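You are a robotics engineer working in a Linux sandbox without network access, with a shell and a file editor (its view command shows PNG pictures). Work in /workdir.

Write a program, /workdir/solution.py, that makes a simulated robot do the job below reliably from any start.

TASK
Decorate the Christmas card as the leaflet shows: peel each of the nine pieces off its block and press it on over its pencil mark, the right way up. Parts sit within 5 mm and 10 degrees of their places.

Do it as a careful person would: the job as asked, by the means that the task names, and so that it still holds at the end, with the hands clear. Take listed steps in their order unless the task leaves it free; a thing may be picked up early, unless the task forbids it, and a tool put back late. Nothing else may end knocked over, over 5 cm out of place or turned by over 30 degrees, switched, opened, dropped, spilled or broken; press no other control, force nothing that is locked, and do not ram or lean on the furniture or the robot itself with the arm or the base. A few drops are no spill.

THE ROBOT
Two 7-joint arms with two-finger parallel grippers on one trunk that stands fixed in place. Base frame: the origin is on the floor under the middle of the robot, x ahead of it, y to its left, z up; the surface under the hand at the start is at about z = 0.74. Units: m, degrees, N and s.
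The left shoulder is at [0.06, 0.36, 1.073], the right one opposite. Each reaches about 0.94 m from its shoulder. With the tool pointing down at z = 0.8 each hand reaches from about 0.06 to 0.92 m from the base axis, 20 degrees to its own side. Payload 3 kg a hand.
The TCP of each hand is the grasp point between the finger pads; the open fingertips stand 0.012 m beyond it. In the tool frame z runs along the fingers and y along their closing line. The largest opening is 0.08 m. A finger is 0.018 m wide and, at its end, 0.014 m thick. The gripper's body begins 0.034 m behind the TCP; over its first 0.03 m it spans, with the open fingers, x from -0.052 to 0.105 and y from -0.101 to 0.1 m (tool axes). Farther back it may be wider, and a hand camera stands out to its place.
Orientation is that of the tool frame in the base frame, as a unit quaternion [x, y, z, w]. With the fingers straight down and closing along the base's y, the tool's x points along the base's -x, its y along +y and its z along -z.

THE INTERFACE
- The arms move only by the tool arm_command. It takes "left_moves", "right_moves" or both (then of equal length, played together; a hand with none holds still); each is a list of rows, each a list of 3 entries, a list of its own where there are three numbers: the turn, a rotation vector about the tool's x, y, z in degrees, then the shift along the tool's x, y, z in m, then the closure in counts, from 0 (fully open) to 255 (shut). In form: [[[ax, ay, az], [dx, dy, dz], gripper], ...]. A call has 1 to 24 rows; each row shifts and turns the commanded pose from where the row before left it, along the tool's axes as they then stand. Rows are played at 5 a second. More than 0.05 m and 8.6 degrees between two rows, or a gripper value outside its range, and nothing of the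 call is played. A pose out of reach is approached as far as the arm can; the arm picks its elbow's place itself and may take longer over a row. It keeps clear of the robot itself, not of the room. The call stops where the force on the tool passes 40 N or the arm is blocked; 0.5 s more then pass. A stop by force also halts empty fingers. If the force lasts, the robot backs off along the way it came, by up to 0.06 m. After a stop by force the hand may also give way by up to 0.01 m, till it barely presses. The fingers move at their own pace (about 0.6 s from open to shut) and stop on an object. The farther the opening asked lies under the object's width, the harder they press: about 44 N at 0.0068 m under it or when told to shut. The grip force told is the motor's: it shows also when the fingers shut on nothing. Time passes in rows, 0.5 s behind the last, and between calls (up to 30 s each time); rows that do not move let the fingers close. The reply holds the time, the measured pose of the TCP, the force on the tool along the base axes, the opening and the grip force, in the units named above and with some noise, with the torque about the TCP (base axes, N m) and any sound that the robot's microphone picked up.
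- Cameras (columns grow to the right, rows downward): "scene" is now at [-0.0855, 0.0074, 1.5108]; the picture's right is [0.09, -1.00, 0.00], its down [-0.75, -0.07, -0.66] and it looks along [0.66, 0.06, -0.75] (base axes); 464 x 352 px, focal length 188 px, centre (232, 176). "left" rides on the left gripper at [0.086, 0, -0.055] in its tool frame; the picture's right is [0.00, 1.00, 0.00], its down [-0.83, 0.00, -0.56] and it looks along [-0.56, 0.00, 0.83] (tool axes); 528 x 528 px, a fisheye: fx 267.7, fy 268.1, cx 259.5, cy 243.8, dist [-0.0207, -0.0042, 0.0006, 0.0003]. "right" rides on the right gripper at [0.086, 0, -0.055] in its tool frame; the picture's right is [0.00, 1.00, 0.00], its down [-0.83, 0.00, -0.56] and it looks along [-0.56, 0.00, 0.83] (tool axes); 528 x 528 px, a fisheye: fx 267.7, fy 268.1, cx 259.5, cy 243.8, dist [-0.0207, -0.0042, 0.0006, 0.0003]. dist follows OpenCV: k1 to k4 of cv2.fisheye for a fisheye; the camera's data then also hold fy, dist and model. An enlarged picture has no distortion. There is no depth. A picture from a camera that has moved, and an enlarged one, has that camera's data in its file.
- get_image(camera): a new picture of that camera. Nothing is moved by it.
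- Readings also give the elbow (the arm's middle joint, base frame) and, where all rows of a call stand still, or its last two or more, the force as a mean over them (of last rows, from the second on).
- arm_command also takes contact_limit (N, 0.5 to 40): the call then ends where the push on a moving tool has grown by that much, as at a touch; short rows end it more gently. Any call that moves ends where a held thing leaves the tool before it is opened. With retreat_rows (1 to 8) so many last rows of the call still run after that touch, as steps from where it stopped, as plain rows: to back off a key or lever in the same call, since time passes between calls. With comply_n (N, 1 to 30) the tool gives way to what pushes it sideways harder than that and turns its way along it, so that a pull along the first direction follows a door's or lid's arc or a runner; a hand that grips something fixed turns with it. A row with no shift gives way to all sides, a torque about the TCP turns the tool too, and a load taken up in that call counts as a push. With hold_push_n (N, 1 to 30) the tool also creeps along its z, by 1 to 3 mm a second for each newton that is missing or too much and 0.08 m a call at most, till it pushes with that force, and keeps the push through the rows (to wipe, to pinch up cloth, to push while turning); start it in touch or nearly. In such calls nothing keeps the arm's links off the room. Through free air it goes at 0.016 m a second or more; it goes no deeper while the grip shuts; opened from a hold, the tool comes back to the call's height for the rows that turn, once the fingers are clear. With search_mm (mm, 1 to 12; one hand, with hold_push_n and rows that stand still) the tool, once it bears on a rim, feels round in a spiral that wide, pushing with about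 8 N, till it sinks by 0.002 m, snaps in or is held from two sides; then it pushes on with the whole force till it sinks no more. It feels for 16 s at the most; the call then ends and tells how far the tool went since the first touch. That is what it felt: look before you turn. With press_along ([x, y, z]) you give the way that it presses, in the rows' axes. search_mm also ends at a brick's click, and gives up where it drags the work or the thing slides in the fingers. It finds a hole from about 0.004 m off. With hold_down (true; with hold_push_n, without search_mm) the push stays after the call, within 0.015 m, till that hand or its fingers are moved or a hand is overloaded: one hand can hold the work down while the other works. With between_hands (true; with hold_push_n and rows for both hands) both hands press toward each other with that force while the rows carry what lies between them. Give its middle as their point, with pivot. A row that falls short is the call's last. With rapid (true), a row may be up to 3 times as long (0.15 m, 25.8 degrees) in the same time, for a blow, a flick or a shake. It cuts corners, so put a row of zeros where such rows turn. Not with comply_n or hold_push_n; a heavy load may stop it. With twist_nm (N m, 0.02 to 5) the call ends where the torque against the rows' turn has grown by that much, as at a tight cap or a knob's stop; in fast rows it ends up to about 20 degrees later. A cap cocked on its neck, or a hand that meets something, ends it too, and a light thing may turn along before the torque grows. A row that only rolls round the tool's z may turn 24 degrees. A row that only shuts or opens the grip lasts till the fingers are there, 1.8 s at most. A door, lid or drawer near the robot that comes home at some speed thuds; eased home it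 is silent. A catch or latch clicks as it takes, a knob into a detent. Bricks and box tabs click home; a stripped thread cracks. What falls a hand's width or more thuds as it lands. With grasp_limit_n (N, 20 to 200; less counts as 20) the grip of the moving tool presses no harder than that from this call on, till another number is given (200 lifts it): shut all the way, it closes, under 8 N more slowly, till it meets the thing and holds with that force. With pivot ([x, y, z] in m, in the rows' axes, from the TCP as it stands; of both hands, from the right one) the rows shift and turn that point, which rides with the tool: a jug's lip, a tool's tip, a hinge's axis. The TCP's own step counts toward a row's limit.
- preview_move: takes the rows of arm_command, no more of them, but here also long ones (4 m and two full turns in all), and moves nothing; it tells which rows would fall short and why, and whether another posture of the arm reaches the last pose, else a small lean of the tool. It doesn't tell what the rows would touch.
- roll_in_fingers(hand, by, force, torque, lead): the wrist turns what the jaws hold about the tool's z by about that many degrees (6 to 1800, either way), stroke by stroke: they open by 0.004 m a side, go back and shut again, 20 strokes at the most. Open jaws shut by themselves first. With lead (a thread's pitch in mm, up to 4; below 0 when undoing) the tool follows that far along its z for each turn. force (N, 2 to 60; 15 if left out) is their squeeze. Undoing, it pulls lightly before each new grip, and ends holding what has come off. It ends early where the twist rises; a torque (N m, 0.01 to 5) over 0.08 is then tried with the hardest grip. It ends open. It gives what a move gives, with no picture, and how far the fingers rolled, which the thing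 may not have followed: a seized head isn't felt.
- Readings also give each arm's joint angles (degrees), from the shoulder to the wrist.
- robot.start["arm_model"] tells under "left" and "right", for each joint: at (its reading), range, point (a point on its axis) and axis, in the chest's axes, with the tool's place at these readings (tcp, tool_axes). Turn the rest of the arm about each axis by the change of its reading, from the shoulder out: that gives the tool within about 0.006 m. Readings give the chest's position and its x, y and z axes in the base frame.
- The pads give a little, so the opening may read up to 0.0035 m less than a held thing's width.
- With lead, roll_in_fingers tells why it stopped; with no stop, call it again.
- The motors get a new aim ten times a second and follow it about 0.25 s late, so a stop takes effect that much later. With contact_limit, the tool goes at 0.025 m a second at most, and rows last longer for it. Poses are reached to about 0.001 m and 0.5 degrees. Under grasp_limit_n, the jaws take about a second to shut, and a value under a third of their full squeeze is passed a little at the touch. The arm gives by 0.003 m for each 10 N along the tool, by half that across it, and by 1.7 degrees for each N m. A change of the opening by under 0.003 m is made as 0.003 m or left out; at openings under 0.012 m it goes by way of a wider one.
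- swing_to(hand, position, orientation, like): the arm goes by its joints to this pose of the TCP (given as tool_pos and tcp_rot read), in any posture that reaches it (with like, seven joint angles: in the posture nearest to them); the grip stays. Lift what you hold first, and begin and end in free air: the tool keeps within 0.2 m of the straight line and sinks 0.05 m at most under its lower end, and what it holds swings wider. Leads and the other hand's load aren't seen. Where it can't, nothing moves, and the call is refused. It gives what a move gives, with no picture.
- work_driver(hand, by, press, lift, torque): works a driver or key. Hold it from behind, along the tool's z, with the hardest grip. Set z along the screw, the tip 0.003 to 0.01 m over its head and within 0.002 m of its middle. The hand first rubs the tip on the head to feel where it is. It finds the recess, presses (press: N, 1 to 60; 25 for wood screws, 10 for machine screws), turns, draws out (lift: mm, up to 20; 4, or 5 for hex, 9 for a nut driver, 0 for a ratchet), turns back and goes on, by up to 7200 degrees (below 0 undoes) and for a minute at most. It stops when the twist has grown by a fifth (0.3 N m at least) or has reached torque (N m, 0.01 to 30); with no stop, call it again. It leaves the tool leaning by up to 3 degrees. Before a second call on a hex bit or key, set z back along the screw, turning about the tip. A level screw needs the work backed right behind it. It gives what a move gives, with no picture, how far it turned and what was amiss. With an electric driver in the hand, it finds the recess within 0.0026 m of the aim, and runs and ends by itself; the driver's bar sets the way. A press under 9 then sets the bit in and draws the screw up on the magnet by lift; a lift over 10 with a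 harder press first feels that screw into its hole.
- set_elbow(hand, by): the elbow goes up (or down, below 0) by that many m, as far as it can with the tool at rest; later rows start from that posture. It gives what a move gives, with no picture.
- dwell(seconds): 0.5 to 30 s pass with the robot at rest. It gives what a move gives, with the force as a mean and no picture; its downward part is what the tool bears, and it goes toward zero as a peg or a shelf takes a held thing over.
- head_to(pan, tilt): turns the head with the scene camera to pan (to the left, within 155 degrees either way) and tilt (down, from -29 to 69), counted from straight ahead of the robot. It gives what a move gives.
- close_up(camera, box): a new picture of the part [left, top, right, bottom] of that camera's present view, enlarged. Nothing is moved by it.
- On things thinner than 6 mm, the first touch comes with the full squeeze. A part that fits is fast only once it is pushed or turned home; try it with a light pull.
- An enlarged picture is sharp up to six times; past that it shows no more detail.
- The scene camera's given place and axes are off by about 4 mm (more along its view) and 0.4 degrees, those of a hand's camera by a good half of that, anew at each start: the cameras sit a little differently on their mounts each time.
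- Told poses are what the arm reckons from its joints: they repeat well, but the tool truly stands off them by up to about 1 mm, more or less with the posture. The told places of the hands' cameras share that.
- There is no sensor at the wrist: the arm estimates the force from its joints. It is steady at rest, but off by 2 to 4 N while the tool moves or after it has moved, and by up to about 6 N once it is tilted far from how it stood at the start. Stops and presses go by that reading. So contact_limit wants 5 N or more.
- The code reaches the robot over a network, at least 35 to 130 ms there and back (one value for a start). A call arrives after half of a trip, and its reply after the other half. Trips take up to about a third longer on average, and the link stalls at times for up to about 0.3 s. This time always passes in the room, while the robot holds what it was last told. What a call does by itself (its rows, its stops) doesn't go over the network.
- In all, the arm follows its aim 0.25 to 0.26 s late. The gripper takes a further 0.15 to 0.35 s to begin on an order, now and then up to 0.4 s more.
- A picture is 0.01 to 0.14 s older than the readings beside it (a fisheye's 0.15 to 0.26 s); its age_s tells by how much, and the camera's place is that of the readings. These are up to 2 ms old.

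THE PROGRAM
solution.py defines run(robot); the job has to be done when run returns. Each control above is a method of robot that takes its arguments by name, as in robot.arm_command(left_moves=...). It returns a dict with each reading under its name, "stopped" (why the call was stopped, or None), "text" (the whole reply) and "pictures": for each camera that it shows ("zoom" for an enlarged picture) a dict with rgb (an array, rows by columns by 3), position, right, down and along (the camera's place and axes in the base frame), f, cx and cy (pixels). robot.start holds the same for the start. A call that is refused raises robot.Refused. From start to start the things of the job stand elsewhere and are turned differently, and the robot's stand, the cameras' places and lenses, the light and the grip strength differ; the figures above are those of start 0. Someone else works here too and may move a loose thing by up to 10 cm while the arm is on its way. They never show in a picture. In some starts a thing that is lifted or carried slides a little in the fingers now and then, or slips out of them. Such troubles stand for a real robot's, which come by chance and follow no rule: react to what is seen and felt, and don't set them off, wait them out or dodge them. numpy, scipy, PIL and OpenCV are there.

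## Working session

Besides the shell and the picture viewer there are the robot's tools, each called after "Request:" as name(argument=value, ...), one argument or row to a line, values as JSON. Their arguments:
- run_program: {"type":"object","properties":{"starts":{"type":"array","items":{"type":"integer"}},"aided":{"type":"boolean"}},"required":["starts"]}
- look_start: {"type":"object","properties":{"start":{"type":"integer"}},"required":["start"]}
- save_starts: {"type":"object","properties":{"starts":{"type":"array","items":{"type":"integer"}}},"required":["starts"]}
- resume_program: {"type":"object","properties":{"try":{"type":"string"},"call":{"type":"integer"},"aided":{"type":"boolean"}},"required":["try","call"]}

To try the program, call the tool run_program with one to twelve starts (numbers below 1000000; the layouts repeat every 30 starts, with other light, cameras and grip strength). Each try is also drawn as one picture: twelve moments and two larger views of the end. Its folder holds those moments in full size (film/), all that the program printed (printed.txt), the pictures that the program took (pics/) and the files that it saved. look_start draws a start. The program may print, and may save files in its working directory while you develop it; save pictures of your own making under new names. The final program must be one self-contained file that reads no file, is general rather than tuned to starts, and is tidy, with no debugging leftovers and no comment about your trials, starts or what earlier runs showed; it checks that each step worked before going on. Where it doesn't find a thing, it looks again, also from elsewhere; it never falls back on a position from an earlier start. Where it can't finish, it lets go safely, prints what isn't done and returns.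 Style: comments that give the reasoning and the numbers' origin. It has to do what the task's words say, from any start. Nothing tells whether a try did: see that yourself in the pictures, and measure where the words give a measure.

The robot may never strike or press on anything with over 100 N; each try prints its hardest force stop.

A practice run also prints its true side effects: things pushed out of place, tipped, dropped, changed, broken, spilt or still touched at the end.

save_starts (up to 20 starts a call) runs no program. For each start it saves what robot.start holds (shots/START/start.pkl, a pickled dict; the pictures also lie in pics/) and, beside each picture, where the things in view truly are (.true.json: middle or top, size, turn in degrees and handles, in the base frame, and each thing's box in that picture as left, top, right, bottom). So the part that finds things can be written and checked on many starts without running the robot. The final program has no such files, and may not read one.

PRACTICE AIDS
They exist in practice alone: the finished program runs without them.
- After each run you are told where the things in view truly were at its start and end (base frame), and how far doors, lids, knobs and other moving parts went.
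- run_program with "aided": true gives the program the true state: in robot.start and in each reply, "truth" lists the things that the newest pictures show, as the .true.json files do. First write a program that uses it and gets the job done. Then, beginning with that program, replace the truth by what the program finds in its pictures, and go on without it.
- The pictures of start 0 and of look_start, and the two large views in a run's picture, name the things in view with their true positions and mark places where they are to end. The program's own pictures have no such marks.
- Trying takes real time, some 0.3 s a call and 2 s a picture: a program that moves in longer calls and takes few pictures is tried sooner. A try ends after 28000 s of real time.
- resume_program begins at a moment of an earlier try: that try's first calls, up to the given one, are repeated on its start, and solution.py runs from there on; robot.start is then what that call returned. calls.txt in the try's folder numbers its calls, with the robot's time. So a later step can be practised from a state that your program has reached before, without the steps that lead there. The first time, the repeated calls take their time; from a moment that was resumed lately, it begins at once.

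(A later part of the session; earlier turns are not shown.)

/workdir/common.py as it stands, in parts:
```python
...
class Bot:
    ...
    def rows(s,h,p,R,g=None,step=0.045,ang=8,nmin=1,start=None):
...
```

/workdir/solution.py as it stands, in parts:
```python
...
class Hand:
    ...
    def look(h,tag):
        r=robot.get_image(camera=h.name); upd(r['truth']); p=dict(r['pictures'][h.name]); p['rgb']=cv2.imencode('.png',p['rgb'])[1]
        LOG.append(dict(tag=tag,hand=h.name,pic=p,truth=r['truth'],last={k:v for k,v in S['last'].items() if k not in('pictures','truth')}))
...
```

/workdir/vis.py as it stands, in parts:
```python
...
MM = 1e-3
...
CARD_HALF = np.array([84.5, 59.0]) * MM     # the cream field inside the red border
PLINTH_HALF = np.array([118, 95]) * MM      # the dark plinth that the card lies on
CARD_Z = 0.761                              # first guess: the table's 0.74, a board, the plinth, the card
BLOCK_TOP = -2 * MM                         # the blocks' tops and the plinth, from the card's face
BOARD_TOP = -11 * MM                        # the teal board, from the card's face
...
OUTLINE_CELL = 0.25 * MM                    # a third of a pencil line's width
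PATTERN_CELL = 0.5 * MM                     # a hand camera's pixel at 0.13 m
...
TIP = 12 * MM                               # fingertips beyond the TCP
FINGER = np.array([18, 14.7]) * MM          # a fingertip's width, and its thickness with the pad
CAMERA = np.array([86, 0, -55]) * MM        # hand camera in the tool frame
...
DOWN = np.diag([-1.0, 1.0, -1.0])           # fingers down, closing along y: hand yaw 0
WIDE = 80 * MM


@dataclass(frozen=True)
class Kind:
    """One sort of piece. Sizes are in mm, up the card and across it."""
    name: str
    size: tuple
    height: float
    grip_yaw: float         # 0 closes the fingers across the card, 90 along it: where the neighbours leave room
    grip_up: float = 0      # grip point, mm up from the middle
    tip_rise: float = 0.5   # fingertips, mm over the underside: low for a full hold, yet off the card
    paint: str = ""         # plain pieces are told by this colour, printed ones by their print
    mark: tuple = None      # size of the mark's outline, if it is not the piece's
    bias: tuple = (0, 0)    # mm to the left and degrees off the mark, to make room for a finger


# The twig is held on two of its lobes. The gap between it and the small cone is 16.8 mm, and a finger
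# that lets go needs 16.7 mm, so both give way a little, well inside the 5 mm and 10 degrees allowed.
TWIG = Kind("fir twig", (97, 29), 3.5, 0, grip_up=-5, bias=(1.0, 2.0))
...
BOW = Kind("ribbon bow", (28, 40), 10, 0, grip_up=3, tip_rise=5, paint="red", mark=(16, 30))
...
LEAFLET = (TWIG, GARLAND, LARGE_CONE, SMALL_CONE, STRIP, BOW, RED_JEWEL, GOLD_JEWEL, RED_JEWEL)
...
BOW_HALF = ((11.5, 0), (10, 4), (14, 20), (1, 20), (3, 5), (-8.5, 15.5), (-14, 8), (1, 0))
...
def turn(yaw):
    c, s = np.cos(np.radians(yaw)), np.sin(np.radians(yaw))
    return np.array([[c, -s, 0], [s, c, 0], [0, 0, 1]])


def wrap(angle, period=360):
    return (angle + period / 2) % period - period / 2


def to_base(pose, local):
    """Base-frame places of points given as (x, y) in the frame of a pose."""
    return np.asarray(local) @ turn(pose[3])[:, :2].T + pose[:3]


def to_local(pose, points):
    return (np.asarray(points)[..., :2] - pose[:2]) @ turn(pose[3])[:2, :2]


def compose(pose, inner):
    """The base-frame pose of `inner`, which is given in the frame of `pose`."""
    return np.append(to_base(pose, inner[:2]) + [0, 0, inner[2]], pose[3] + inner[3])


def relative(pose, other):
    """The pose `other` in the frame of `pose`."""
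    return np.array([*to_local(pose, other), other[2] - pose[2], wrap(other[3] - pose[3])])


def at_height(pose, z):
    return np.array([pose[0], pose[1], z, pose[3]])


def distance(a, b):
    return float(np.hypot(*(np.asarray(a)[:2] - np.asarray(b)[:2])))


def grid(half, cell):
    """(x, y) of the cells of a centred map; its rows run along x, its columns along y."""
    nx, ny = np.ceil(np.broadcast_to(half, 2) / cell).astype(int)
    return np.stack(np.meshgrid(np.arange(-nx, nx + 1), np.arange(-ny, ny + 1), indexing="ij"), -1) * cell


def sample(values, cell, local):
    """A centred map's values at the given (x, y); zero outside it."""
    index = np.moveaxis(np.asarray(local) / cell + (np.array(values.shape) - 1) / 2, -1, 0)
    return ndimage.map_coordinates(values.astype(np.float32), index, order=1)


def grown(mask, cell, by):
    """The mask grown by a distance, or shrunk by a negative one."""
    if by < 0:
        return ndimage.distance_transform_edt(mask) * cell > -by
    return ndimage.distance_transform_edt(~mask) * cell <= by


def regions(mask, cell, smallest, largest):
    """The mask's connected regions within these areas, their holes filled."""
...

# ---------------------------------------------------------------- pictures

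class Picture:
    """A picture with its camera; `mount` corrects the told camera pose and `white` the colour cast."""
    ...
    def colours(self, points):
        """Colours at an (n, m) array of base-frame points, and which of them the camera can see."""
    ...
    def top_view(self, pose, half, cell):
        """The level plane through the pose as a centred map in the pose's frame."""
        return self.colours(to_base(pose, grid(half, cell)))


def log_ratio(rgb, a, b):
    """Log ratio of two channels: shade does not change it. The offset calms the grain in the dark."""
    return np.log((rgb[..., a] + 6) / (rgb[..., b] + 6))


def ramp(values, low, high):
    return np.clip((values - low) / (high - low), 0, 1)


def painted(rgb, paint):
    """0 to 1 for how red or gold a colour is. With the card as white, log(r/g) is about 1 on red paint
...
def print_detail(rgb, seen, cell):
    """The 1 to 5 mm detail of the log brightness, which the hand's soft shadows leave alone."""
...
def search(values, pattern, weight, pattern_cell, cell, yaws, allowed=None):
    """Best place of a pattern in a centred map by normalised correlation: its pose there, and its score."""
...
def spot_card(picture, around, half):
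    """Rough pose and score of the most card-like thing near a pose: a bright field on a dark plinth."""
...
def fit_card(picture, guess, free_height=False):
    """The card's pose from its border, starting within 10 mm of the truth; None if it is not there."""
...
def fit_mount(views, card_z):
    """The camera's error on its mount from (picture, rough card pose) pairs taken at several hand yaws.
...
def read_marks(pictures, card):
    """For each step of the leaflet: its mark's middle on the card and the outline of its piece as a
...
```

```bash
cd /workdir && cat > src/c_piece.py <<'EOF'


# ---------------------------------------------------------------- the pieces

def off_teal(rgb, seen, cell):
    """0 on the teal board and 1 on anything warmer, with the dark green inside a pale rim closed."""
    warmth = cv2.GaussianBlur(log_ratio(rgb, 0, 2), (0, 0), 0.8)
    teal = seen & (log_ratio(rgb, 0, 1) < -0.15) & (warmth < -0.15)
    if teal.sum() < 100:
        return np.ones(seen.shape)
    values = np.where(seen, ramp(warmth / np.median(warmth[teal]), 0.7, 0.2), 1)
    for region in regions(values > 0.5, cell, 50 * MM ** 2, 3000 * MM ** 2):
        values[ndimage.binary_erosion(region, iterations=round(MM / cell))] = 1
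    return values


class Piece:
    """One step of the leaflet: what the piece looks like, where it is and where it belongs.

    A piece's pose is that of the middle of its underside. `mark`, `block` and `place` are such poses in
    the card's frame, so that they follow when the board is moved.
    """

    def __init__(self, kind, middle, outline):
        self.kind, self.mark = kind, np.array([*middle, 0, 0])
        self.block = self.place = self.hand = None
        self.pressed = False
        if kind is BOW:
            corners = np.vstack([BOW_HALF, np.array(BOW_HALF[::-1]) * [1, -1]]) * MM / OUTLINE_CELL
            outline = np.zeros(grid(25 * MM, OUTLINE_CELL).shape[:2], np.uint8)
            cv2.fillPoly(outline, [np.round(corners[:, ::-1] + len(outline) // 2).astype(np.int32)], 1)
        self.outline = outline > 0
        cells = grid(np.array(outline.shape) // 2, 1) * OUTLINE_CELL
        self.rim = cells[self.outline & ~ndimage.binary_erosion(self.outline)]
        self.round = kind.size[0] == kind.size[1]
        # A print lies on the top face. A raised piece is measured by its near edges, at its foot.
        self.face = 0.5 * MM if kind.paint else kind.height * MM
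        # Until a print is learnt, the pattern is the silhouette with a margin round it. That cannot tell
        # a strip from one turned half round, but the kit lays its pieces out more or less upright.
        self.cells = grid(np.array(kind.size) / 2 * MM + 4 * MM, PATTERN_CELL)
        self.silhouette = sample(self.outline, OUTLINE_CELL, self.cells) > 0.5
        self.pattern = cv2.GaussianBlur(self.silhouette.astype(np.float32), (0, 0), 0.7 * MM / PATTERN_CELL)
        self.weight = grown(self.silhouette, PATTERN_CELL, 3 * MM)
        self.look, self.any_turn = (self.paint_look, 180) if kind.paint else (off_teal, 90)

    def learn(self, picture, pose):
        """Keeps the print as seen at this pose, clear of the edge, where the background would mix in."""
        rgb, seen = picture.colours(to_base(pose + [0, 0, self.face, 0], self.cells))
        self.pattern = print_detail(rgb, seen, PATTERN_CELL)
        self.weight = grown(self.silhouette, PATTERN_CELL, -1.5 * MM) & seen
        self.look, self.any_turn = print_detail, 180

    def paint_look(self, rgb, seen, cell):
        return cv2.GaussianBlur(painted(rgb, self.kind.paint).astype(np.float32), (0, 0), 0.5 * MM / cell) * seen

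    def covers(self, pose, points):
        return sample(self.outline, OUTLINE_CELL, to_local(pose, points)) > 0.5

    def width(self, grip):
        """The width between the pads for a hand pose given in the piece's frame."""
        rim = to_local(grip, self.rim)
        return float(np.ptp(rim[np.abs(rim[:, 0]) < FINGER[0] / 2, 1]))

    def in_place(self):
        off = relative(self.mark, self.place)
        return np.linalg.norm(off[:3]) < GOOD_SHIFT and (self.round or abs(off[3]) < GOOD_TURN)

    def done(self):
        return self.pressed and self.in_place()

    def telling(self, picture, pose):
        """The pattern's cells that count from this camera: not what a raised piece's body may cover
        behind its foot, nor its top, where the light glints."""
        if not self.kind.paint:
            return self.weight
        lean = to_local(pose, picture.origin) * self.kind.height * MM / (pose[2] - picture.origin[2])
        body = np.any([self.covers(np.zeros(4), self.cells - share * lean) for share in (0.25, 0.5, 0.75, 1)], axis=0)
        top = sample(grown(self.silhouette, PATTERN_CELL, -2.5 * MM), PATTERN_CELL, self.cells - 0.9 * lean) > 0.5
        return self.weight & (self.silhouette | ~body) & ~top

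    def find(self, picture, around, reach, swing, avoid=()):
        """The piece's pose within `reach` and `swing` degrees of a pose, and the score of the match.

        `avoid` lists (piece, pose) of other pieces, on which this one is not looked for.
        """
        cell, radius = MM, np.linalg.norm(self.rim, axis=1).max()
        half = reach + radius + 6 * MM
        places = grid(half, cell)
        allowed = np.linalg.norm(places, axis=-1) <= reach
        for other, pose in avoid:
            allowed &= ~other.covers(pose, to_base(around, places))
        # Steps of yaw that move the piece's ends by 2.5 mm, about the grain of a print.
        steps = 0 if self.round else int(np.ceil(np.radians(swing) * radius / (2.5 * MM)))
        values = self.look(*picture.top_view(around + [0, 0, self.face, 0], half, cell), cell)
        pose, _ = search(values, self.pattern, self.telling(picture, around), PATTERN_CELL, cell,
                         np.linspace(-swing, swing, 2 * steps + 1) if steps else [0], allowed)
        return (around, 0.0) if pose is None else self.refine(picture, compose(around, pose))

    def refine(self, picture, pose):
        """Fits the pose closely. A print's perspective also gives its height and lets it be tilted."""
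        plane = pose + [0, 0, self.face, 0]
        rgb, seen = picture.top_view(plane, self.cells[-1, -1] + 10 * MM, PATTERN_CELL)
        values = self.look(rgb, seen, PATTERN_CELL)
        used = self.telling(picture, pose) & (sample(seen, PATTERN_CELL, self.cells) > 0.5)
        if used.sum() < 0.25 * self.weight.sum():
            return pose, 0.0
        points = np.column_stack([self.cells[used], np.zeros(used.sum())])
        eye = np.append(to_local(plane, picture.origin), picture.origin[2] - plane[2])

        def normalised(v):
            return (v - v.mean()) / (np.linalg.norm(v - v.mean()) + 1e-9)
        wanted = normalised(self.pattern[used])
        free = [0, 1] if self.round else [0, 1, 2, 3, 4, 5] if self.look is print_detail else [0, 1, 5]
        change = np.zeros(6)    # shift in mm and turn in degrees

        def misses(trial):
            change[free] = trial
            rays = Rotation.from_rotvec(change[3:], degrees=True).apply(points) + change[:3] * MM - eye
            on_plane = (eye - rays * (eye[2] / rays[:, 2:]))[:, :2]
            # A weak pull toward level and the expected height settles what the picture leaves open.
            return np.append(normalised(sample(values, PATTERN_CELL, on_plane)) - wanted,
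                             change[2:5] * [0.02, 0.005, 0.005])

        def slopes(trial):
            here = misses(trial)
            return np.column_stack([(misses(trial + nudge) - here) / 0.05 for nudge in 0.05 * np.eye(len(free))])
        fit = optimize.least_squares(misses, np.zeros(len(free)), slopes, xtol=1e-3, ftol=1e-3, max_nfev=20)
        score = 1 - np.sum(misses(fit.x)[:-3] ** 2) / 2
        return compose(pose, np.append(change[:3] * MM, change[5])), float(score)
EOF
cat > src/d_motion.py <<'EOF'


# ---------------------------------------------------------------- the hands

class Trouble(Exception):
    """The job cannot go on."""


class Hand:
    """One arm. Its pose is the measured one of the point between the fingertips."""

    def __init__(self, robot, name):
        self.robot, self.name = robot, name
        self.side = 1 if name == "left" else -1
        self.outward = -90 * self.side      # the yaw that puts the camera on the hand's own side
        self.mid_yaw = -55 * self.side      # the middle of the wrist's range
        self.shoulder = np.array([0.06, 0.36 * self.side])
        self.tip, self.mount, self.white = TIP, np.zeros(6), np.ones(3)
        self.closure, self.parked = 0, False
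        self.read(robot.start)

    def read(self, reply):
        self.rotation = Rotation.from_quat(reply[self.name + "_tcp_rot"]).as_matrix()
        ahead = -self.rotation[:, 0]
        yaw = self.mid_yaw + wrap(np.degrees(np.arctan2(ahead[1], ahead[0])) - self.mid_yaw)
        self.pose = np.append(reply[self.name + "_tool_pos"], yaw) - [0, 0, self.tip, 0]
        self.opening, self.push = reply[self.name + "_grip_width"], reply[self.name + "_force"][2]

    def holding(self):
        """Told to shut, yet kept open; the narrowest piece is 12 mm wide."""
        return self.closure == 255 and self.opening > 6 * MM

    def picture(self):
        data = self.robot.get_image(camera=self.name)["pictures"][self.name]
        return Picture(data, self.opening, self.mount, self.white)


class Path:
    """Rows for one hand. They start from the measured pose, so that no error adds up from call to call."""

    def __init__(self, hand):
        self.hand, self.rows = hand, []
        self.pose, self.rotation, self.closure = hand.pose, hand.rotation, hand.closure

    def to(self, pose, step=45 * MM, opening=None):
        """A straight line, in rows under the limits of 0.05 m and 8.6 degrees; it also takes out any lean."""
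        if opening is not None:
            self.closure = int(round(255 * np.clip(1 - opening / WIDE, 0, 1)))
        lean = Rotation.from_matrix(DOWN @ turn(-self.pose[3]) @ self.rotation).as_rotvec(degrees=True)
        start, change = self.pose, pose - self.pose
        count = int(np.ceil(max(1, np.linalg.norm(change[:3]) / step, np.linalg.norm([change[3], *lean]) / 8.3)))
        for share in np.arange(1, count + 1) / count:
            goal = start + share * change
            rotation = turn(goal[3]) @ DOWN @ Rotation.from_rotvec(lean * (1 - share), degrees=True).as_matrix()
            self.rows.append([Rotation.from_matrix(self.rotation.T @ rotation).as_rotvec(degrees=True).tolist(),
                              (self.rotation.T @ (goal - self.pose)[:3]).tolist(), self.closure])
            self.pose, self.rotation = goal, rotation
        return self

    def height(self, z, step=45 * MM):
        return self.to(at_height(self.pose, z), step)

    def rise(self, z):
        return self.height(z) if self.pose[2] < z - 2 * MM else self

    def hold(self, rows=1, opening=None):
        for _ in range(rows):
            self.to(self.pose, opening=opening)
        return self
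EOF
cat > src/e_job.py <<'EOF'


# ---------------------------------------------------------------- the job

class Job:
    def __init__(self, robot):
        self.robot = robot
        self.hands = [Hand(robot, "right"), Hand(robot, "left")]
        self.card, self.card_seen, self.pieces = TABLE, False, []

    # Moving and looking

    def play(self, path, **options):
        """Plays a path while the other hand makes room. False if a force or a slip stopped it."""
        paths = [path] + [self.way_to_park(hand) for hand in self.hands if hand is not path.hand and not hand.parked]
        count = max(len(each.rows) for each in paths)
        for each in paths:
            each.hold(count - len(each.rows))
        for first in range(0, count, 24):
            moves = {each.hand.name + "_moves": each.rows[first:first + 24] for each in paths}
            reply = self.robot.arm_command(**moves, **options)
            for each in paths:
                each.hand.read(reply)
                each.hand.parked = False
            if reply["stopped"]:
                return False
        for each in paths:
            each.hand.closure, each.hand.parked = each.closure, each is not path
        return True

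    def way_to_park(self, hand):
        """To the board's end; not close to the shoulder, where the elbow would swing out toward the wall."""
        place = [max(self.card[0], 0.52), self.card[1] + 0.3 * hand.side, self.card[2] + 0.1, hand.pose[3]]
        return Path(hand).rise(self.card[2] + CLEAR).to(np.array(place))

    def travel(self, hand, pose, opening):
        """Goes to a pose at or over the clear height and lets the arm settle, as a picture is 0.2 s old.
        Fingers that hold a piece stay shut; empty ones are freed of the grip limit, which slows them."""
        path = Path(hand).rise(self.card[2] + CLEAR + PRESS_DEPTH * (hand.pose[2] < self.card[2] + CLEAR - 2 * MM))
        if hand.holding():
            return self.play(path.to(pose, CARRY_STEP).hold())
        return self.play(path.to(pose, opening=opening).hold(), grasp_limit_n=200)

    def look_at(self, hand, spot, height, yaw):
        """A picture from that high over a spot. The camera looks ahead, so it stands a little short of it."""
        pose = compose(np.append(spot[:2], [self.card[2], yaw]),
                       [CAMERA[0] - 0.2 * height, 0, height + CAMERA[2] - TIP, 0])
        pose[:2] = hand.shoulder + (pose[:2] - hand.shoulder) * min(1, REACH / distance(pose, hand.shoulder))
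        self.travel(hand, pose, WIDE)
        return hand.picture()

    # The card

    def card_guesses(self, hand):
        """Where the card may be: as last seen or as the first pictures show, then as the head sees it."""
        def spotted(pictures):
            spots = [spot_card(Picture(data), at_height(TABLE, self.card[2]), TABLE_HALF) for data in pictures]
            return [pose for pose, score in sorted(spots, key=lambda spot: -spot[1]) if score > ROUGH_MATCH]
        yield from [self.card] if self.card_seen else spotted(self.robot.start["pictures"].values())
        for pan in (0, 30, -30):
            self.play(self.way_to_park(hand))
            self.robot.head_to(pan=pan, tilt=50)
            yield from spotted([self.robot.get_image(camera="scene")["pictures"]["scene"]])

    def find_card(self, hand):
        """Finds the card afresh and gives the picture of it."""
        for self.card in self.card_guesses(hand):
            picture = self.look_at(hand, self.card, HIGH, 0)
            card = fit_card(picture, spot_card(picture, self.card, 0.22)[0], free_height=not self.pieces)
            if card is not None:
                self.card, self.card_seen = at_height(card, self.card[2] if self.card_seen else card[2]), True
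                return picture
        raise Trouble("the card is nowhere to be seen")

    def follow_card(self, picture):
        """Takes the card's pose from a picture near it. False if it is not about where it was."""
        card = fit_card(picture, self.card)
        if card is not None:
            self.card = card
        return card is not None

    def feel_card(self, hand):
        """Sets the hand's height scale by touching the bare card, till two touches agree."""
        self.travel(hand, self.card * [1, 1, 1, 0] + [0, 0, CLEAR, 0], 30 * MM)
        touches = []
        while len(touches) < 2 or abs(touches[-1] - touches[-2]) > 0.5 * MM:
            if len(touches) == 5 or self.play(Path(hand).height(self.card[2] - 15 * MM, 2 * MM), contact_limit=6):
                raise Trouble(f"the {hand.name} hand does not feel the card")
            touches.append(hand.pose[2])
            self.play(Path(hand).height(hand.pose[2] + 3 * MM))
        error = np.mean(touches[-2:]) - self.card[2]
        hand.tip, hand.pose = hand.tip + error, hand.pose - [0, 0, error, 0]

    def calibrate(self, hand):
        """Fits the hand's height, its camera's mount and its white to the card; gives the pictures used."""
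        for _ in range(3):
            pictures = [self.find_card(hand)]
            self.feel_card(hand)
            pictures += [self.look_at(hand, self.card, LOW, hand.outward / 2),
                         self.look_at(hand, self.card, (LOW + HIGH) / 2, hand.outward)]
            views = [(picture, fit_card(picture, self.card, free_height=True)) for picture in pictures]
            if any(card is None for _, card in views):
                continue
            mount, card, miss = fit_mount(views, self.card[2])
            if miss < 0.5 * MM:     # settled pictures of a card at rest fit to 0.2 mm
                rgb, seen = Picture(pictures[-1].data, WIDE, mount).top_view(card, CARD_HALF, MM)
                white = np.median(rgb[seen], axis=0)
                self.card, hand.mount, hand.white = card, mount, white / white.mean()
                return [Picture(picture.data, WIDE, hand.mount, hand.white) for picture in pictures]
        raise Trouble(f"the {hand.name} camera's pictures of the card do not agree")

    # Finding the pieces

    def others(self, piece):
        return [(other, compose(self.card, other.place)) for other in self.pieces
                if other is not piece and other.place is not None]

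    def floor(self, points, piece):
        """The height of what lies under these points, this piece apart."""
        local = np.abs(to_local(self.card, points))
        on_card, on_plinth = np.all(local < CARD_HALF + BORDER, axis=-1), np.all(local < PLINTH_HALF, axis=-1)
        for each in self.pieces:
            if each.block is not None:
                on_plinth |= each.covers(compose(self.card, each.block), points)
        height = self.card[2] + np.select([on_card, on_plinth], [0, BLOCK_TOP], BOARD_TOP)
        for other, pose in self.others(piece):
            height = np.where(other.covers(pose, points), pose[2] + other.kind.height * MM, height)
        return height

    def end_of_board(self, hand):
        return compose(self.card, [0, BOARD_END * hand.side, BLOCK_TOP, 0])

    def scan(self, piece, picture, spot, reach):
        """The best match round a spot at any turn, at the height of the blocks or of the board."""
        found = [piece.find(picture, np.append(spot[:2], self.card[2:] + [level, 0]), reach, piece.any_turn,
                            self.others(piece)) for level in ((BLOCK_TOP, BOARD_TOP) if piece.block is not None else (BLOCK_TOP,))]
        return max(found, key=lambda match: match[1])

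    def sight(self, piece):
        """Looks straight down where the piece should be and notes where it is. Gives the picture, or None."""
        hand = piece.hand
        picture = self.look_at(hand, compose(self.card, piece.place), LOW, hand.pose[3])
        if np.all(np.abs(piece.place[:2]) < CARD_HALF) and not self.follow_card(picture):
            return None
        expected = compose(self.card, piece.place)
        pose, score = piece.find(picture, expected, 10 * MM, 15, self.others(piece))
        if score < SURE_MATCH:
            pose, score = self.scan(piece, picture, expected, 60 * MM)
        if score < MATCH:
            return None
        if piece.block is not None:
            pose[2] = self.floor(pose[None, :3], piece)[0]
        piece.place = relative(self.card, pose)
        return picture

    def locate(self, piece):
        """Finds a piece where it should be, else where the board has gone, else anywhere on the board."""
        picture = self.sight(piece)
        if picture is None:
            self.find_card(piece.hand)
            picture = self.sight(piece)
        spots = [compose(self.card, piece.place), self.end_of_board(piece.hand), self.card]
        while picture is None and spots:
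            spot = spots.pop(0)
            pose, score = self.scan(piece, self.look_at(piece.hand, spot, HIGH, piece.hand.outward), spot, 0.16)
            if score > ROUGH_MATCH:
                piece.place = relative(self.card, pose)
                picture = self.sight(piece)
        return picture

    def survey(self):
        """Finds every piece on its block, gives it to the hand on that side and learns its print."""
        for shift in (0, -60 * MM, 60 * MM):
            missing = [piece for piece in self.pieces if piece.block is None]
            if not missing:
                return
            views = {hand: self.look_at(hand, self.end_of_board(hand) + [shift, 0, 0, 0], HIGH, hand.outward)
                     for hand in self.hands[::-1]}
            for piece in missing:
                found = {hand: self.scan(piece, view, self.end_of_board(hand), 0.14) for hand, view in views.items()}
                piece.hand = max(found, key=lambda hand: found[hand][1])
                pose, score = found[piece.hand]
                piece.place = relative(self.card, pose) if score > ROUGH_MATCH else None
            for piece in sorted(missing, key=lambda piece: piece.hand.side):
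                picture = None if piece.place is None else self.locate(piece)
                if picture is None:
                    piece.place = None
                    continue
                piece.block = piece.place
                if not piece.kind.paint:
                    piece.learn(picture, compose(self.card, piece.place))

    # Putting a piece on

    def choose_grip(self, piece):
        """The hand's pose in the piece's frame, and the opening: the usual grip with the most play,
        unless something stands where a finger would go."""
        kind, rest, options = piece.kind, compose(self.card, piece.place), []
        for extra in (0, 90, 45, 135) if piece.round else (0, 90):
            # Of the two ways round, the one that keeps the wrist nearer the middle of its range.
            halfway = self.card[3] + piece.place[3] / 2
            yaw = piece.hand.mid_yaw - halfway + wrap(kind.grip_yaw + extra + halfway - piece.hand.mid_yaw, 180)
            grip = np.array([kind.grip_up * MM, 0, kind.tip_rise * MM, yaw])
            width = piece.width(grip)
            for opening in width + np.array([14, 8, 4]) * MM:
                feet = grid([FINGER[0] / 2, opening / 2 + FINGER[1]], MM)
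                feet = to_base(compose(rest, grip), feet[np.abs(feet[..., 1]) > width / 2 + MM])
                blocked = self.floor(feet, piece).max() - rest[2] - grip[2]
                if opening <= WIDE:
                    options.append((max(0, round(blocked / MM)), grip, opening))
        return min(options, key=lambda option: option[0])[1:]

    def pick(self, piece):
        """Takes the piece by its edges; gives the hand's pose in the piece's frame, or None."""
        hand, rest = piece.hand, compose(self.card, piece.place)
        grip, opening = self.choose_grip(piece)
        self.travel(hand, at_height(compose(rest, grip), self.card[2] + CLEAR), opening)
        pose, score = piece.find(hand.picture(), rest, 10 * MM, 12, self.others(piece))
        if score < MATCH:
            return None
        target = compose(at_height(pose, rest[2]), grip)
        self.play(Path(hand).to(at_height(target, hand.pose[2])).to(target, 5 * MM), contact_limit=8)
        if distance(hand.pose, target) > 3 * MM or hand.pose[2] > target[2] + 2.5 * MM:
            return None
        self.play(Path(hand).hold(opening=0), grasp_limit_n=GRIP)
        # The pads give by up to 3.5 mm, and the outline is good to about 1 mm.
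        if not -4.5 * MM < hand.opening - piece.width(grip) < 2.5 * MM:
            self.play(Path(hand).hold(opening=opening))
            return None
        piece.pressed = False
        if piece.round:
            grip[3] = hand.mid_yaw + wrap(piece.kind.grip_yaw - hand.mid_yaw, 180)
        return grip

    def goal(self, piece):
        return compose(self.card, piece.mark + [0, piece.kind.bias[0] * MM, 0, piece.kind.bias[1]])

    def carry(self, piece, grip):
        """Peels the piece off and holds it over its mark; gives the picture there, or None if it slipped.
        It stays low, so that a piece that slips lands flat and face up."""
        hand, hover = piece.hand, [0, 0, CLEAR, 0]
        over_mark = compose(self.goal(piece), grip) + hover
        peel = Path(hand).height(hand.pose[2] + 4 * MM, 2 * MM).height(over_mark[2], 8 * MM)
        self.play(peel.to(over_mark, CARRY_STEP).hold())
        for _ in range(3):
            if not hand.holding():
                return None
            picture = hand.picture()
            if self.follow_card(picture) and distance(hand.pose, compose(self.goal(piece), grip)) < 10 * MM:
                return picture
            self.find_card(hand)
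            self.travel(hand, compose(self.goal(piece), grip) + hover, 0)
        raise Trouble(f"the {piece.kind.name} cannot be brought over its mark")

    def set_down(self, piece, grip):
        """Carries the piece to its mark, presses it down and lets go. False if it was lost on the way."""
        hand = piece.hand
        picture = self.carry(piece, grip)
        # A piece may have slid in the fingers. A jewel is too dark there to see, but has little room to.
        if picture is not None and not piece.round:
            expected = compose(hand.pose, relative(grip, np.zeros(4)))
            pose, score = piece.find(picture, expected, 12 * MM, 15)
            if score < MATCH:
                pose, score = piece.find(picture, expected, 20 * MM, 70)
            if score > MATCH:
                grip = np.append(to_local(pose, hand.pose), [grip[2], grip[3] + expected[3] - pose[3]])
        if picture is not None:
            target, opening = compose(self.goal(piece), grip), hand.opening + RELEASE
            path = Path(hand).to(at_height(target, target[2] + 8 * MM), 8 * MM).to(target, 4.5 * MM)
            self.play(path.height(target[2] - 3 * MM).hold().to(target).hold(opening=opening))
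        piece.place = relative(self.card, compose(hand.pose, relative(grip, np.zeros(4))))
        piece.place[2] = self.floor(compose(self.card, piece.place)[None, :3], piece)[0] - self.card[2]
        return hand.closure < 255

    def press(self, piece):
        """Presses the piece on with the shut fingertips, deeper till the force is there."""
        hand = piece.hand
        spot = compose(compose(self.card, piece.place), [piece.kind.grip_up * MM, 0, piece.kind.height * MM, 0])
        spot[3] = hand.pose[3]
        path = Path(hand).height(max(hand.pose[2], spot[2] + 4 * MM), 5 * MM)
        path.to(at_height(spot, path.pose[2])) if distance(hand.pose, spot) > 5 * MM else None
        path.hold(opening=0).height(min(path.pose[2], spot[2] + 4 * MM)).height(spot[2] - PRESS_DEPTH, 4.5 * MM)
        for _ in range(3):
            self.play(path.hold(2), grasp_limit_n=200)
            piece.pressed = hand.push > PRESS_FORCE
            if piece.pressed:
                return
            path = Path(hand).height(hand.pose[2] - 2 * MM)

    def put_on(self, piece):
        """Works on a piece till it is seen pressed on at its mark, wherever it may fall in between."""
        for _ in range(ATTEMPTS):
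            if piece.place is None or piece.done():
                return
            if piece.in_place():
                self.press(piece)
            else:
                grip = self.pick(piece)
                if grip is not None and self.set_down(piece, grip):
                    self.press(piece)
            if self.locate(piece) is None:
                piece.place, piece.pressed = None, False

    def inspect(self):
        """Looks at the whole card, and again closely at any piece that seems to have been disturbed."""
        hand = next((hand for hand in self.hands if not hand.parked), self.hands[0])
        picture = self.look_at(hand, self.card, (LOW + HIGH) / 2, hand.outward)
        if not self.follow_card(picture):
            picture = self.find_card(hand)
        for piece, expected in [(piece, compose(self.card, piece.place)) for piece in self.pieces if piece.done()]:
            pose, score = piece.find(picture, expected, 6 * MM, 6)
            if score < MATCH or distance(pose, expected) > 2 * MM or abs(pose[3] - expected[3]) > 3:
                piece.pressed = False
                if self.locate(piece) is None:
                    piece.place = None
                self.put_on(piece)

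    # The whole

    def decorate(self):
        marks = None
        for hand in self.hands:
            pictures = self.calibrate(hand)
            marks = marks or read_marks(pictures, self.card)
        marks = marks or read_marks(self.calibrate(self.hands[1]), self.card)
        if marks is None:
            raise Trouble("the pencil marks cannot be read")
        self.pieces = [Piece(kind, *mark) for kind, mark in zip(LEAFLET, marks)]
        self.survey()
        for piece in self.pieces:
            self.put_on(piece)
        self.inspect()

    def leave(self):
        """Puts down whatever is still held and takes both hands clear."""
        for hand in self.hands:
            if hand.holding():
                self.play(Path(hand).height(self.card[2] + BOARD_TOP - 3 * MM, 5 * MM), contact_limit=6)
                self.play(Path(hand).hold(opening=hand.opening + RELEASE))
        self.play(self.way_to_park(min(self.hands, key=lambda hand: hand.parked)))


def run(robot):
    job = Job(robot)
    try:
        job.decorate()
    except (Trouble, robot.Refused) as trouble:
        print("Cannot go on:", trouble)
    job.leave()
    left = [piece.kind for piece in job.pieces if not piece.done()] if job.pieces else LEAFLET
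    print("Not done: " + ", ".join(kind.name for kind in left) if left else "All nine pieces are on their marks.")
EOF
python - <<'EOF'
s=open('/workdir/src/a_head.py').read()
s=s.replace('''PLINTH_HALF = np.array([118, 95]) * MM      # the dark plinth that the card lies on
CARD_Z = 0.761                              # first guess: the table's 0.74, a board, the plinth, the card
''','''BORDER = 4.5 * MM                           # the red border
PLINTH_HALF = np.array([118, 95]) * MM      # the dark plinth that the card lies on
BOARD_END = 180 * MM                        # from the card to the middle of the blocks on either side
''')
s=s.replace('''WIDE = 80 * MM
''','''WIDE = 80 * MM
REACH = 0.78                                # level, from the shoulder, with the fingers down at the table

# Where to look for the card first: all that both hands reach, 0.02 m over the table's 0.74.
TABLE, TABLE_HALF = np.array([0.55, 0, 0.761, 0]), (0.35, 0.45)

# How to work.
LOW, HIGH = 0.13, 0.2       # camera heights: to take in the longest piece, and a whole end of the board
CLEAR = 16 * MM             # over the card: 6 mm over the tallest piece
CARRY_STEP = 35 * MM        # a row with a piece in the fingers
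GRIP = 20                   # N, the lightest grip there is
RELEASE = 4 * MM            # the opening reads about 1.3 mm short, and 3 mm is its smallest change
PRESS_DEPTH = 5 * MM        # the arm gives about 1 mm for 2.3 N, so this is a thumb's press of 11 N
PRESS_FORCE = 7             # N that have to show for it; the reading is off by up to 4 N
GOOD_SHIFT, GOOD_TURN = 4 * MM, 8   # the task's 5 mm and 10 degrees, less the error of a sighting
ATTEMPTS = 8
# Correlations. A piece in plain view scores over 0.8, a wrong one or a bare block about 0.5.
ROUGH_MATCH, MATCH, SURE_MATCH = 0.45, 0.62, 0.8
''')
open('/workdir/src/a_head.py','w').write(s)
EOF
cat t1.py
cat > dev.py <<'EOF'


# ---------------- development logging
import pickle as _pk, time as _tm
_LOG=[]; _F=open('log.txt','w'); _S={'t':0,'last':None,'truth':None}
def _p(*a):
    print(f"{_S['t']:6.1f}",*a,file=_F,flush=True)
def _f(p,card=None):
    if p is None: return 'None'
    p=np.array(p,float)
    if card is not None: p=relative(card,p)
    return '('+' '.join(f'{v:.1f}' for v in p*[1e3,1e3,1e3,1][:len(p)])+')'
class _Robot:
    def __init__(s,r): s._r=r
    def __getattr__(s,n):
        a=getattr(s._r,n)
        if n=='arm_command':
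            def f(**k):
                r=a(**k); _S['t']=r['clock']; _S['last']=r; return r
            return f
        if n=='get_image':
            def f(**k):
                r=a(**k); p=dict(r['pictures'][k['camera']]); p['rgb']=cv2.imencode('.png',p['rgb'])[1]
                _S['truth']=r.get('truth')
                _LOG.append(dict(hand=k['camera'],pic=p,truth=r.get('truth'),t=_S['t'],last={k:v for k,v in (_S['last'] or {}).items() if k not in('pictures','truth')}))
                return r
            return f
        return a
def _wrap(cls,name,after,before=None):
    g=getattr(cls,name)
    def f(s,*a,**k):
        if before: before(s,*a,**k)
        t0=_tm.process_time(); r=g(s,*a,**k); _S['dt']=_tm.process_time()-t0
        if after: after(s,r,*a,**k)
        return r
    setattr(cls,name,f)
def _play(s,r,path,**k):
    h=path.hand; L=_S['last']; _S['job']=s
    _p('   play',h.name[0],len(path.rows),_f(h.pose,s.card),'err',_f(h.pose-path.pose),'F',L[h.name+'_force'],'w',round(h.opening*1e3,1),k or '',('STOP '+L['stopped'][:90]) if L['stopped'] else '','elb',round((L['right_elbow'][1]-s.card[1]),2),[l[:120] for l in L['text'].split('\n') if not l.startswith(('clock','left','right','chest','head','stopped','truth'))] or '')
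_wrap(Job,'play',_play)
def _find(s,r,picture,around,reach,swing,avoid=()):
    c=_S['job'].card; tr=''
    ts=[t for t in (_S['truth'] or []) if t['name'].endswith(s.kind.name)]
    if ts:
        t=min(ts,key=lambda t:distance(t['centre'],r[0])); tp=np.array([*t['centre'][:2],t['foot_top_z'][0],t['yaw']+90])
        tr='TRUE '+_f(tp,c)+f" tilt {t['tilt']}"
    _p('  find',s.kind.name,f'#{len(_LOG)-1}',round(reach*1e3),swing,'->',_f(r[0],c),round(r[1],2),f"{_S['dt']:.2f}s",tr)
_wrap(Piece,'find',_find)
_wrap(Job,'follow_card',lambda s,r,p:_p('  follow',f'#{len(_LOG)-1}',r,_f(s.card)))
_wrap(Job,'find_card',lambda s,r,h:_p('find_card',h.name,_f(s.card)))
_wrap(Job,'calibrate',lambda s,r,h:_p('CALIB',h.name,_f(s.card),'tip',round(h.tip*1e3,1),'mount',(h.mount[:3]*1e3).round(1),np.degrees(h.mount[3:]).round(2),h.white.round(2)))
_wrap(Job,'choose_grip',lambda s,r,p:_p(' grip',_f(r[0]),'open',round(r[1]*1e3,1),'width',round(p.width(r[0])*1e3,1)))
_wrap(Job,'pick',lambda s,r,p:r is None and _p('!! PICK FAILED',p.kind.name))
_wrap(Job,'set_down',lambda s,r,p,g:r or _p('!! LOST',p.kind.name,_f(p.place)))
_wrap(Job,'sight',lambda s,r,p:r is None and _p('!! NOT SIGHTED',p.kind.name))
_wrap(Job,'put_on',lambda s,r,p:_p('RESULT',p.kind.name,p.done(),_f(p.place,p.mark) if p.place is not None else None),lambda s,p:_p('== ',p.kind.name,_f(p.place),_f(p.mark)))
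_wrap(Job,'inspect',None,lambda s:_p('== inspect'))
_run=run
def run(robot):
    try: _run(_Robot(robot))
    finally:
        _p('END'); _pk.dump(_LOG,open('log.pkl','wb'))
EOF
cat > mk.sh <<'EOF'
#!/bin/bash
cd /workdir; cat src/a_head.py src/b_vision.py src/c_piece.py src/d_motion.py src/e_job.py > vis.py
cat vis.py "$@" > solution.py
EOF
chmod +x mk.sh; ./mk.sh dev.py; python -c "import vis"; python t7.py | head -8
```

```text
from vis import *; from dat import *; import json,time,pickle
for s in list(range(30)):
    st=pickle.load(open(f'shots/{s}/start.pkl','rb'))
    c=[t for t in json.load(open(f'shots/{s}/pics/000_scene.true.json'))['things'] if t['name']=='card blank'][0]['centre']
    o=[];t0=time.process_time()
    for cam,d in st['pictures'].items():
        p=Picture(d,None if cam=='scene' else 0.08)
        pose,sc=spot_card(p,np.array([0.55,0,CARD_Z,0]),(0.4,0.55))
        o.append(f'{cam} {sc:.2f} {np.round((pose[:2]-c[:2])*1e3)} {pose[3]:.0f}')
    print(s,' | '.join(o),round(time.process_time()-t0,1))
START 1
   learn red jewel [-0.3  0.1  0. ] 0.98   learn red jewel [-0.9 -0.4  0. ] 0.97   learn gold jewel [-1.7  1.2  0. ] 0.96   learn wired ribbon bow [-0.9 -0.4  0.7] 0.95
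   5 above  ribbon bow   [1.2 1.  0.4]      0.94   5 hover  ribbon bow   [-0.   1.8  0.2]   0.77   5 after  ribbon bow   [1.3 1.6 0.7]      0.97
   6 above  red jewel    [-1.4 -1.2  5. ]   0.88   6 hover  red jewel    [-3.2  3.2  5. ]   0.52   6 after  red jewel    [-1.4 -1.1  5. ]   0.85
   7 above  gold jewel   [-1.1  0.7  5. ]   0.76   7 hover  gold jewel   [-0.7 -0.9  5. ]   0.95   7 lost   gold jewel   [-0.9 -0.3  5. ]   0.83
   8 above  red jewel    [-1.  -0.7  5. ]   0.84   8 hover  red jewel    [-0.1 -1.2  5. ]   0.98   8 lost   red jewel    [-0.5 -1.   5. ]   0.9
START 2
   learn red jewel [2.4 1.1 0. ] 0.99   learn red jewel [0.8 0.6 0. ] 0.98   learn gold jewel [0.9 0.6 0. ] 0.98   learn wired ribbon bow [-1.7 -0.1 -0.5] 0.95
```

```bash
cd /workdir && python - <<'EOF'
s=open('src/e_job.py').read()
def rep(a,b):
    global s
    assert s.count(a)==1,(s.count(a),a); s=s.replace(a,b)
rep('''        paths = [path] + [self.way_to_park(hand) for hand in self.hands if hand is not path.hand and not hand.parked]
''','''        paths = [path] + [self.way_to_park(hand) for hand in self.hands
                          if hand is not path.hand and distance(hand.pose, self.parking(hand)) > 30 * MM]
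''')
rep('''                each.hand.read(reply)
                each.hand.parked = False
''','''                each.hand.read(reply)
''')
rep('''            each.hand.closure, each.hand.parked = each.closure, each is not path
''','''            each.hand.closure = each.closure
''')
rep('''    def way_to_park(self, hand):
        """To the board's end; not close to the shoulder, where the elbow would swing out toward the wall."""
        place = [max(self.card[0], 0.52), self.card[1] + 0.3 * hand.side, self.card[2] + 0.1, hand.pose[3]]
        return Path(hand).rise(self.card[2] + CLEAR).to(np.array(place))
''','''    def parking(self, hand):
        """Over the board's end; not close to the shoulder, where the elbow would swing out toward the wall."""
        return np.array([max(self.card[0], 0.52), self.card[1] + 0.3 * hand.side, self.card[2] + 0.1, hand.pose[3]])

    def way_to_park(self, hand):
        return Path(hand).rise(self.card[2] + CLEAR).to(self.parking(hand))
''')
rep('''rise(self.card[2] + CLEAR + PRESS_DEPTH * (hand.pose[2] < self.card[2] + CLEAR - 2 * MM))''','''rise(self.card[2] + CLEAR)''')
rep('''        for self.card in self.card_guesses(hand):
            picture = self.look_at(hand, self.card, HIGH, 0)
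            card = fit_card(picture, spot_card(picture, self.card, 0.22)[0], free_height=not self.pieces)
''','''        for guess in self.card_guesses(hand):
            picture = self.look_at(hand, guess, HIGH, 0)
            card = fit_card(picture, spot_card(picture, guess, 0.22)[0], free_height=not self.pieces)
''')
rep('''        path = Path(hand).height(max(hand.pose[2], spot[2] + 4 * MM), 5 * MM)
        path.to(at_height(spot, path.pose[2])) if distance(hand.pose, spot) > 5 * MM else None
        path.hold(opening=0).height(min(path.pose[2], spot[2] + 4 * MM)).height(spot[2] - PRESS_DEPTH, 4.5 * MM)
''','''        if distance(hand.pose, spot) > 8 * MM:
            self.travel(hand, at_height(spot, self.card[2] + CLEAR), 0)
        path = Path(hand).height(spot[2] + 4 * MM, 5 * MM).hold(opening=0).height(spot[2] - PRESS_DEPTH, 4.6 * MM)
''')
rep('''    def put_on(self, piece):''','''    def let_go(self, hand):
        """Lowers whatever is still held till it touches, and opens."""
        if hand.holding():
            self.play(Path(hand).height(self.card[2] + BOARD_TOP - 3 * MM, 5 * MM), contact_limit=6)
            self.play(Path(hand).hold(opening=hand.opening + RELEASE))

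    def put_on(self, piece):''')
rep('''                    self.press(piece)
            if self.locate(piece) is None:
                piece.place, piece.pressed = None, False
''','''                    self.press(piece)
            self.let_go(piece.hand)
            if self.locate(piece) is None:
                piece.place, piece.pressed = None, False
''')
rep('''        hand = next((hand for hand in self.hands if not hand.parked), self.hands[0])
''','''        hand = min(self.hands, key=lambda hand: distance(hand.pose, self.card))
''')
rep('''            if hand.holding():
                self.play(Path(hand).height(self.card[2] + BOARD_TOP - 3 * MM, 5 * MM), contact_limit=6)
                self.play(Path(hand).hold(opening=hand.opening + RELEASE))
        self.play(self.way_to_park(min(self.hands, key=lambda hand: hand.parked)))
''','''            self.let_go(hand)
        self.play(self.way_to_park(min(self.hands, key=lambda hand: distance(hand.pose, self.card))))
''')
open('src/e_job.py','w').write(s)
s=open('src/d_motion.py').read()
rep("self.closure, self.parked = 0, False","self.closure = 0")
open('src/d_motion.py','w').write(s)
EOF
./mk.sh dev.py; python -c "import vis"
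```

```text
(no output)
```

Request:
run_program(
  starts=[1,2,3,4],
  aided=true,
)

```text
start 1: the program ran to its end; ended at 279 s after 188 calls; force stops 0; side effects: none; picture: runs/026_start1/film.png
truly, at the start (base frame, m): fir twig middle [0.64, 0.275, 0.761], turned -90.0 degrees; holly garland middle [0.515, -0.125, 0.761], turned -90.0 degrees; large pine cone middle [0.67, 0.205, 0.761], turned -110.0 degrees; small pine cone middle [0.58, 0.205, 0.761], turned -65.0 degrees; greeting strip middle [0.58, -0.125, 0.761], turned -84.0 degrees; wired ribbon bow middle [0.51, 0.24, 0.764], turned -100.0 degrees; red jewel middle [0.655, -0.125, 0.762], turned -90.0 degrees; gold jewel middle [0.655, -0.08, 0.762], turned -90.0 degrees; red jewel middle [0.655, -0.17, 0.762], turned -90.0 degrees; card blank middle [0.61, 0.06, 0.76], turned -90.0 degrees; teal project board middle [0.6, 0.06, 0.751], turned -90.0 degrees; leaflet middle [0.904, 0.117, 0.873], turned -93.0 degrees
truly, at the end (base frame, m): fir twig middle [0.642, 0.101, 0.763], turned -88.0 degrees; holly garland middle [0.542, 0.061, 0.763], turned -90.0 degrees; large pine cone middle [0.619, 0.057, 0.763], turned -90.0 degrees; small pine cone middle [0.671, 0.057, 0.763], turned -91.0 degrees; greeting strip middle [0.574, 0.036, 0.763], turned -89.0 degrees; wired ribbon bow middle [0.572, 0.097, 0.766], turned -90.0 degrees; red jewel middle [0.607, 0.017, 0.764], turned -90.0 degrees; gold jewel middle [0.64, 0.016, 0.764], turned -90.0 degrees; red jewel middle [0.672, 0.018, 0.764], turned -90.0 degrees; card blank middle [0.611, 0.06, 0.76], turned -90.0 degrees; teal project board middle [0.6, 0.06, 0.751], turned -90.0 degrees; leaflet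 middle [0.904, 0.117, 0.873], turned -93.0 degrees; folded red t-shirt middle [0.595, 0.756, 0.771], turned -89.0 degrees; folded red t-shirt middle [0.605, 0.76, 0.75], turned -91.0 degrees
All nine pieces are on their marks.

start 2: the program ran to its end; ended at 203 s after 141 calls; force stops 0; side effects: none; picture: runs/026_start2/film.png
truly, at the start (base frame, m): fir twig middle [0.49, 0.225, 0.761], turned -90.0 degrees; holly garland middle [0.365, -0.175, 0.761], turned -90.0 degrees; large pine cone middle [0.52, 0.155, 0.761], turned -110.0 degrees; small pine cone middle [0.43, 0.155, 0.761], turned -65.0 degrees; greeting strip middle [0.43, -0.175, 0.761], turned -84.0 degrees; wired ribbon bow middle [0.36, 0.19, 0.764], turned -100.0 degrees; red jewel middle [0.505, -0.175, 0.762], turned -90.0 degrees; gold jewel middle [0.505, -0.13, 0.762], turned -90.0 degrees; red jewel middle [0.505, -0.22, 0.762], turned -90.0 degrees; card blank middle [0.46, 0.01, 0.76], turned -90.0 degrees; teal project board middle [0.45, 0.01, 0.751], turned -90.0 degrees; leaflet middle [0.751, 0.037, 0.873], turned -87.0 degrees
truly, at the end (base frame, m): fir twig middle [0.492, 0.052, 0.763], turned -88.0 degrees; holly garland middle [0.392, 0.01, 0.763], turned -90.0 degrees; large pine cone middle [0.47, 0.006, 0.763], turned -89.0 degrees; small pine cone middle [0.521, 0.007, 0.763], turned -91.0 degrees; greeting strip middle [0.423, -0.014, 0.763], turned -90.0 degrees; wired ribbon bow middle [0.422, 0.046, 0.766], turned -89.0 degrees; red jewel middle [0.459, -0.033, 0.764], turned -90.0 degrees; gold jewel middle [0.491, -0.034, 0.764], turned -89.0 degrees; red jewel middle [0.524, -0.032, 0.764], turned -90.0 degrees; card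 blank middle [0.46, 0.01, 0.76], turned -90.0 degrees; teal project board middle [0.451, 0.01, 0.751], turned -90.0 degrees; leaflet middle [0.751, 0.037, 0.873], turned -87.0 degrees; folded red t-shirt middle [0.445, 0.705, 0.771], turned -89.0 degrees; folded red t-shirt middle [0.455, 0.71, 0.75], turned -91.0 degrees
All nine pieces are on their marks.

start 3: the program ran to its end; ended at 200 s after 137 calls; force stops 0; side effects: none; picture: runs/026_start3/film.png
truly, at the start (base frame, m): fir twig middle [0.54, 0.225, 0.761], turned -90.0 degrees; holly garland middle [0.415, -0.175, 0.761], turned -90.0 degrees; large pine cone middle [0.57, 0.155, 0.761], turned -110.0 degrees; small pine cone middle [0.48, 0.155, 0.761], turned -65.0 degrees; greeting strip middle [0.48, -0.175, 0.761], turned -84.0 degrees; wired ribbon bow middle [0.41, 0.19, 0.764], turned -100.0 degrees; red jewel middle [0.555, -0.175, 0.762], turned -90.0 degrees; gold jewel middle [0.555, -0.13, 0.762], turned -90.0 degrees; red jewel middle [0.555, -0.22, 0.762], turned -90.0 degrees; card blank middle [0.51, 0.01, 0.76], turned -90.0 degrees; leaflet middle [0.802, 0.017, 0.873], turned -93.0 degrees; teal project board middle [0.5, 0.01, 0.751], turned -90.0 degrees
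truly, at the end (base frame, m): fir twig middle [0.541, 0.052, 0.763], turned -88.0 degrees; holly garland middle [0.442, 0.01, 0.763], turned -91.0 degrees; large pine cone middle [0.516, 0.006, 0.763], turned -90.0 degrees; small pine cone middle [0.57, 0.007, 0.763], turned -92.0 degrees; greeting strip middle [0.473, -0.015, 0.763], turned -91.0 degrees; wired ribbon bow middle [0.47, 0.047, 0.766], turned -90.0 degrees; red jewel middle [0.505, -0.033, 0.764], turned -91.0 degrees; gold jewel middle [0.54, -0.037, 0.764], turned -90.0 degrees; red jewel middle [0.572, -0.033, 0.764], turned -90.0 degrees; card blank middle [0.509, 0.01, 0.76], turned -90.0 degrees; teal project board middle [0.5, 0.01, 0.751], turned -90.0 degrees; leaflet middle [0.802, 0.017, 0.873], turned -93.0 degrees; folded red t-shirt middle [0.495, 0.705, 0.771], turned -89.0 degrees; folded red t-shirt middle [0.505, 0.709, 0.75], turned -91.0 degrees
All nine pieces are on their marks.

start 4: the program ran to its end; ended at 202 s after 137 calls; force stops 0; side effects: none; picture: runs/026_start4/film.png
truly, at the start (base frame, m): fir twig middle [0.59, 0.175, 0.761], turned -90.0 degrees; holly garland middle [0.465, -0.225, 0.761], turned -90.0 degrees; large pine cone middle [0.62, 0.105, 0.761], turned -110.0 degrees; small pine cone middle [0.53, 0.105, 0.761], turned -65.0 degrees; greeting strip middle [0.53, -0.225, 0.761], turned -84.0 degrees; wired ribbon bow middle [0.46, 0.14, 0.764], turned -100.0 degrees; red jewel middle [0.605, -0.225, 0.762], turned -90.0 degrees; gold jewel middle [0.605, -0.18, 0.762], turned -90.0 degrees; red jewel middle [0.605, -0.27, 0.762], turned -90.0 degrees; leaflet middle [0.846, -0.025, 0.873], turned -97.0 degrees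; card blank middle [0.56, -0.04, 0.76], turned -90.0 degrees; teal project board middle [0.55, -0.04, 0.751], turned -90.0 degrees
truly, at the end (base frame, m): fir twig middle [0.591, 0.003, 0.763], turned -88.0 degrees; holly garland middle [0.491, -0.04, 0.763], turned -90.0 degrees; large pine cone middle [0.568, -0.045, 0.763], turned -90.0 degrees; small pine cone middle [0.621, -0.043, 0.763], turned -91.0 degrees; greeting strip middle [0.523, -0.063, 0.763], turned -91.0 degrees; wired ribbon bow middle [0.521, -0.002, 0.766], turned -91.0 degrees; red jewel middle [0.555, -0.082, 0.764], turned -90.0 degrees; gold jewel middle [0.588, -0.083, 0.764], turned -90.0 degrees; red jewel middle [0.619, -0.081, 0.764], turned -91.0 degrees; card blank middle [0.56, -0.039, 0.76], turned -90.0 degrees; teal project board middle [0.55, -0.04, 0.751], turned -90.0 degrees; leaflet middle [0.846, -0.025, 0.873], turned -97.0 degrees; folded red t-shirt middle [0.545, 0.656, 0.771], turned -89.0 degrees; folded red t-shirt middle [0.555, 0.66, 0.75], turned -91.0 degrees
All nine pieces are on their marks.
```

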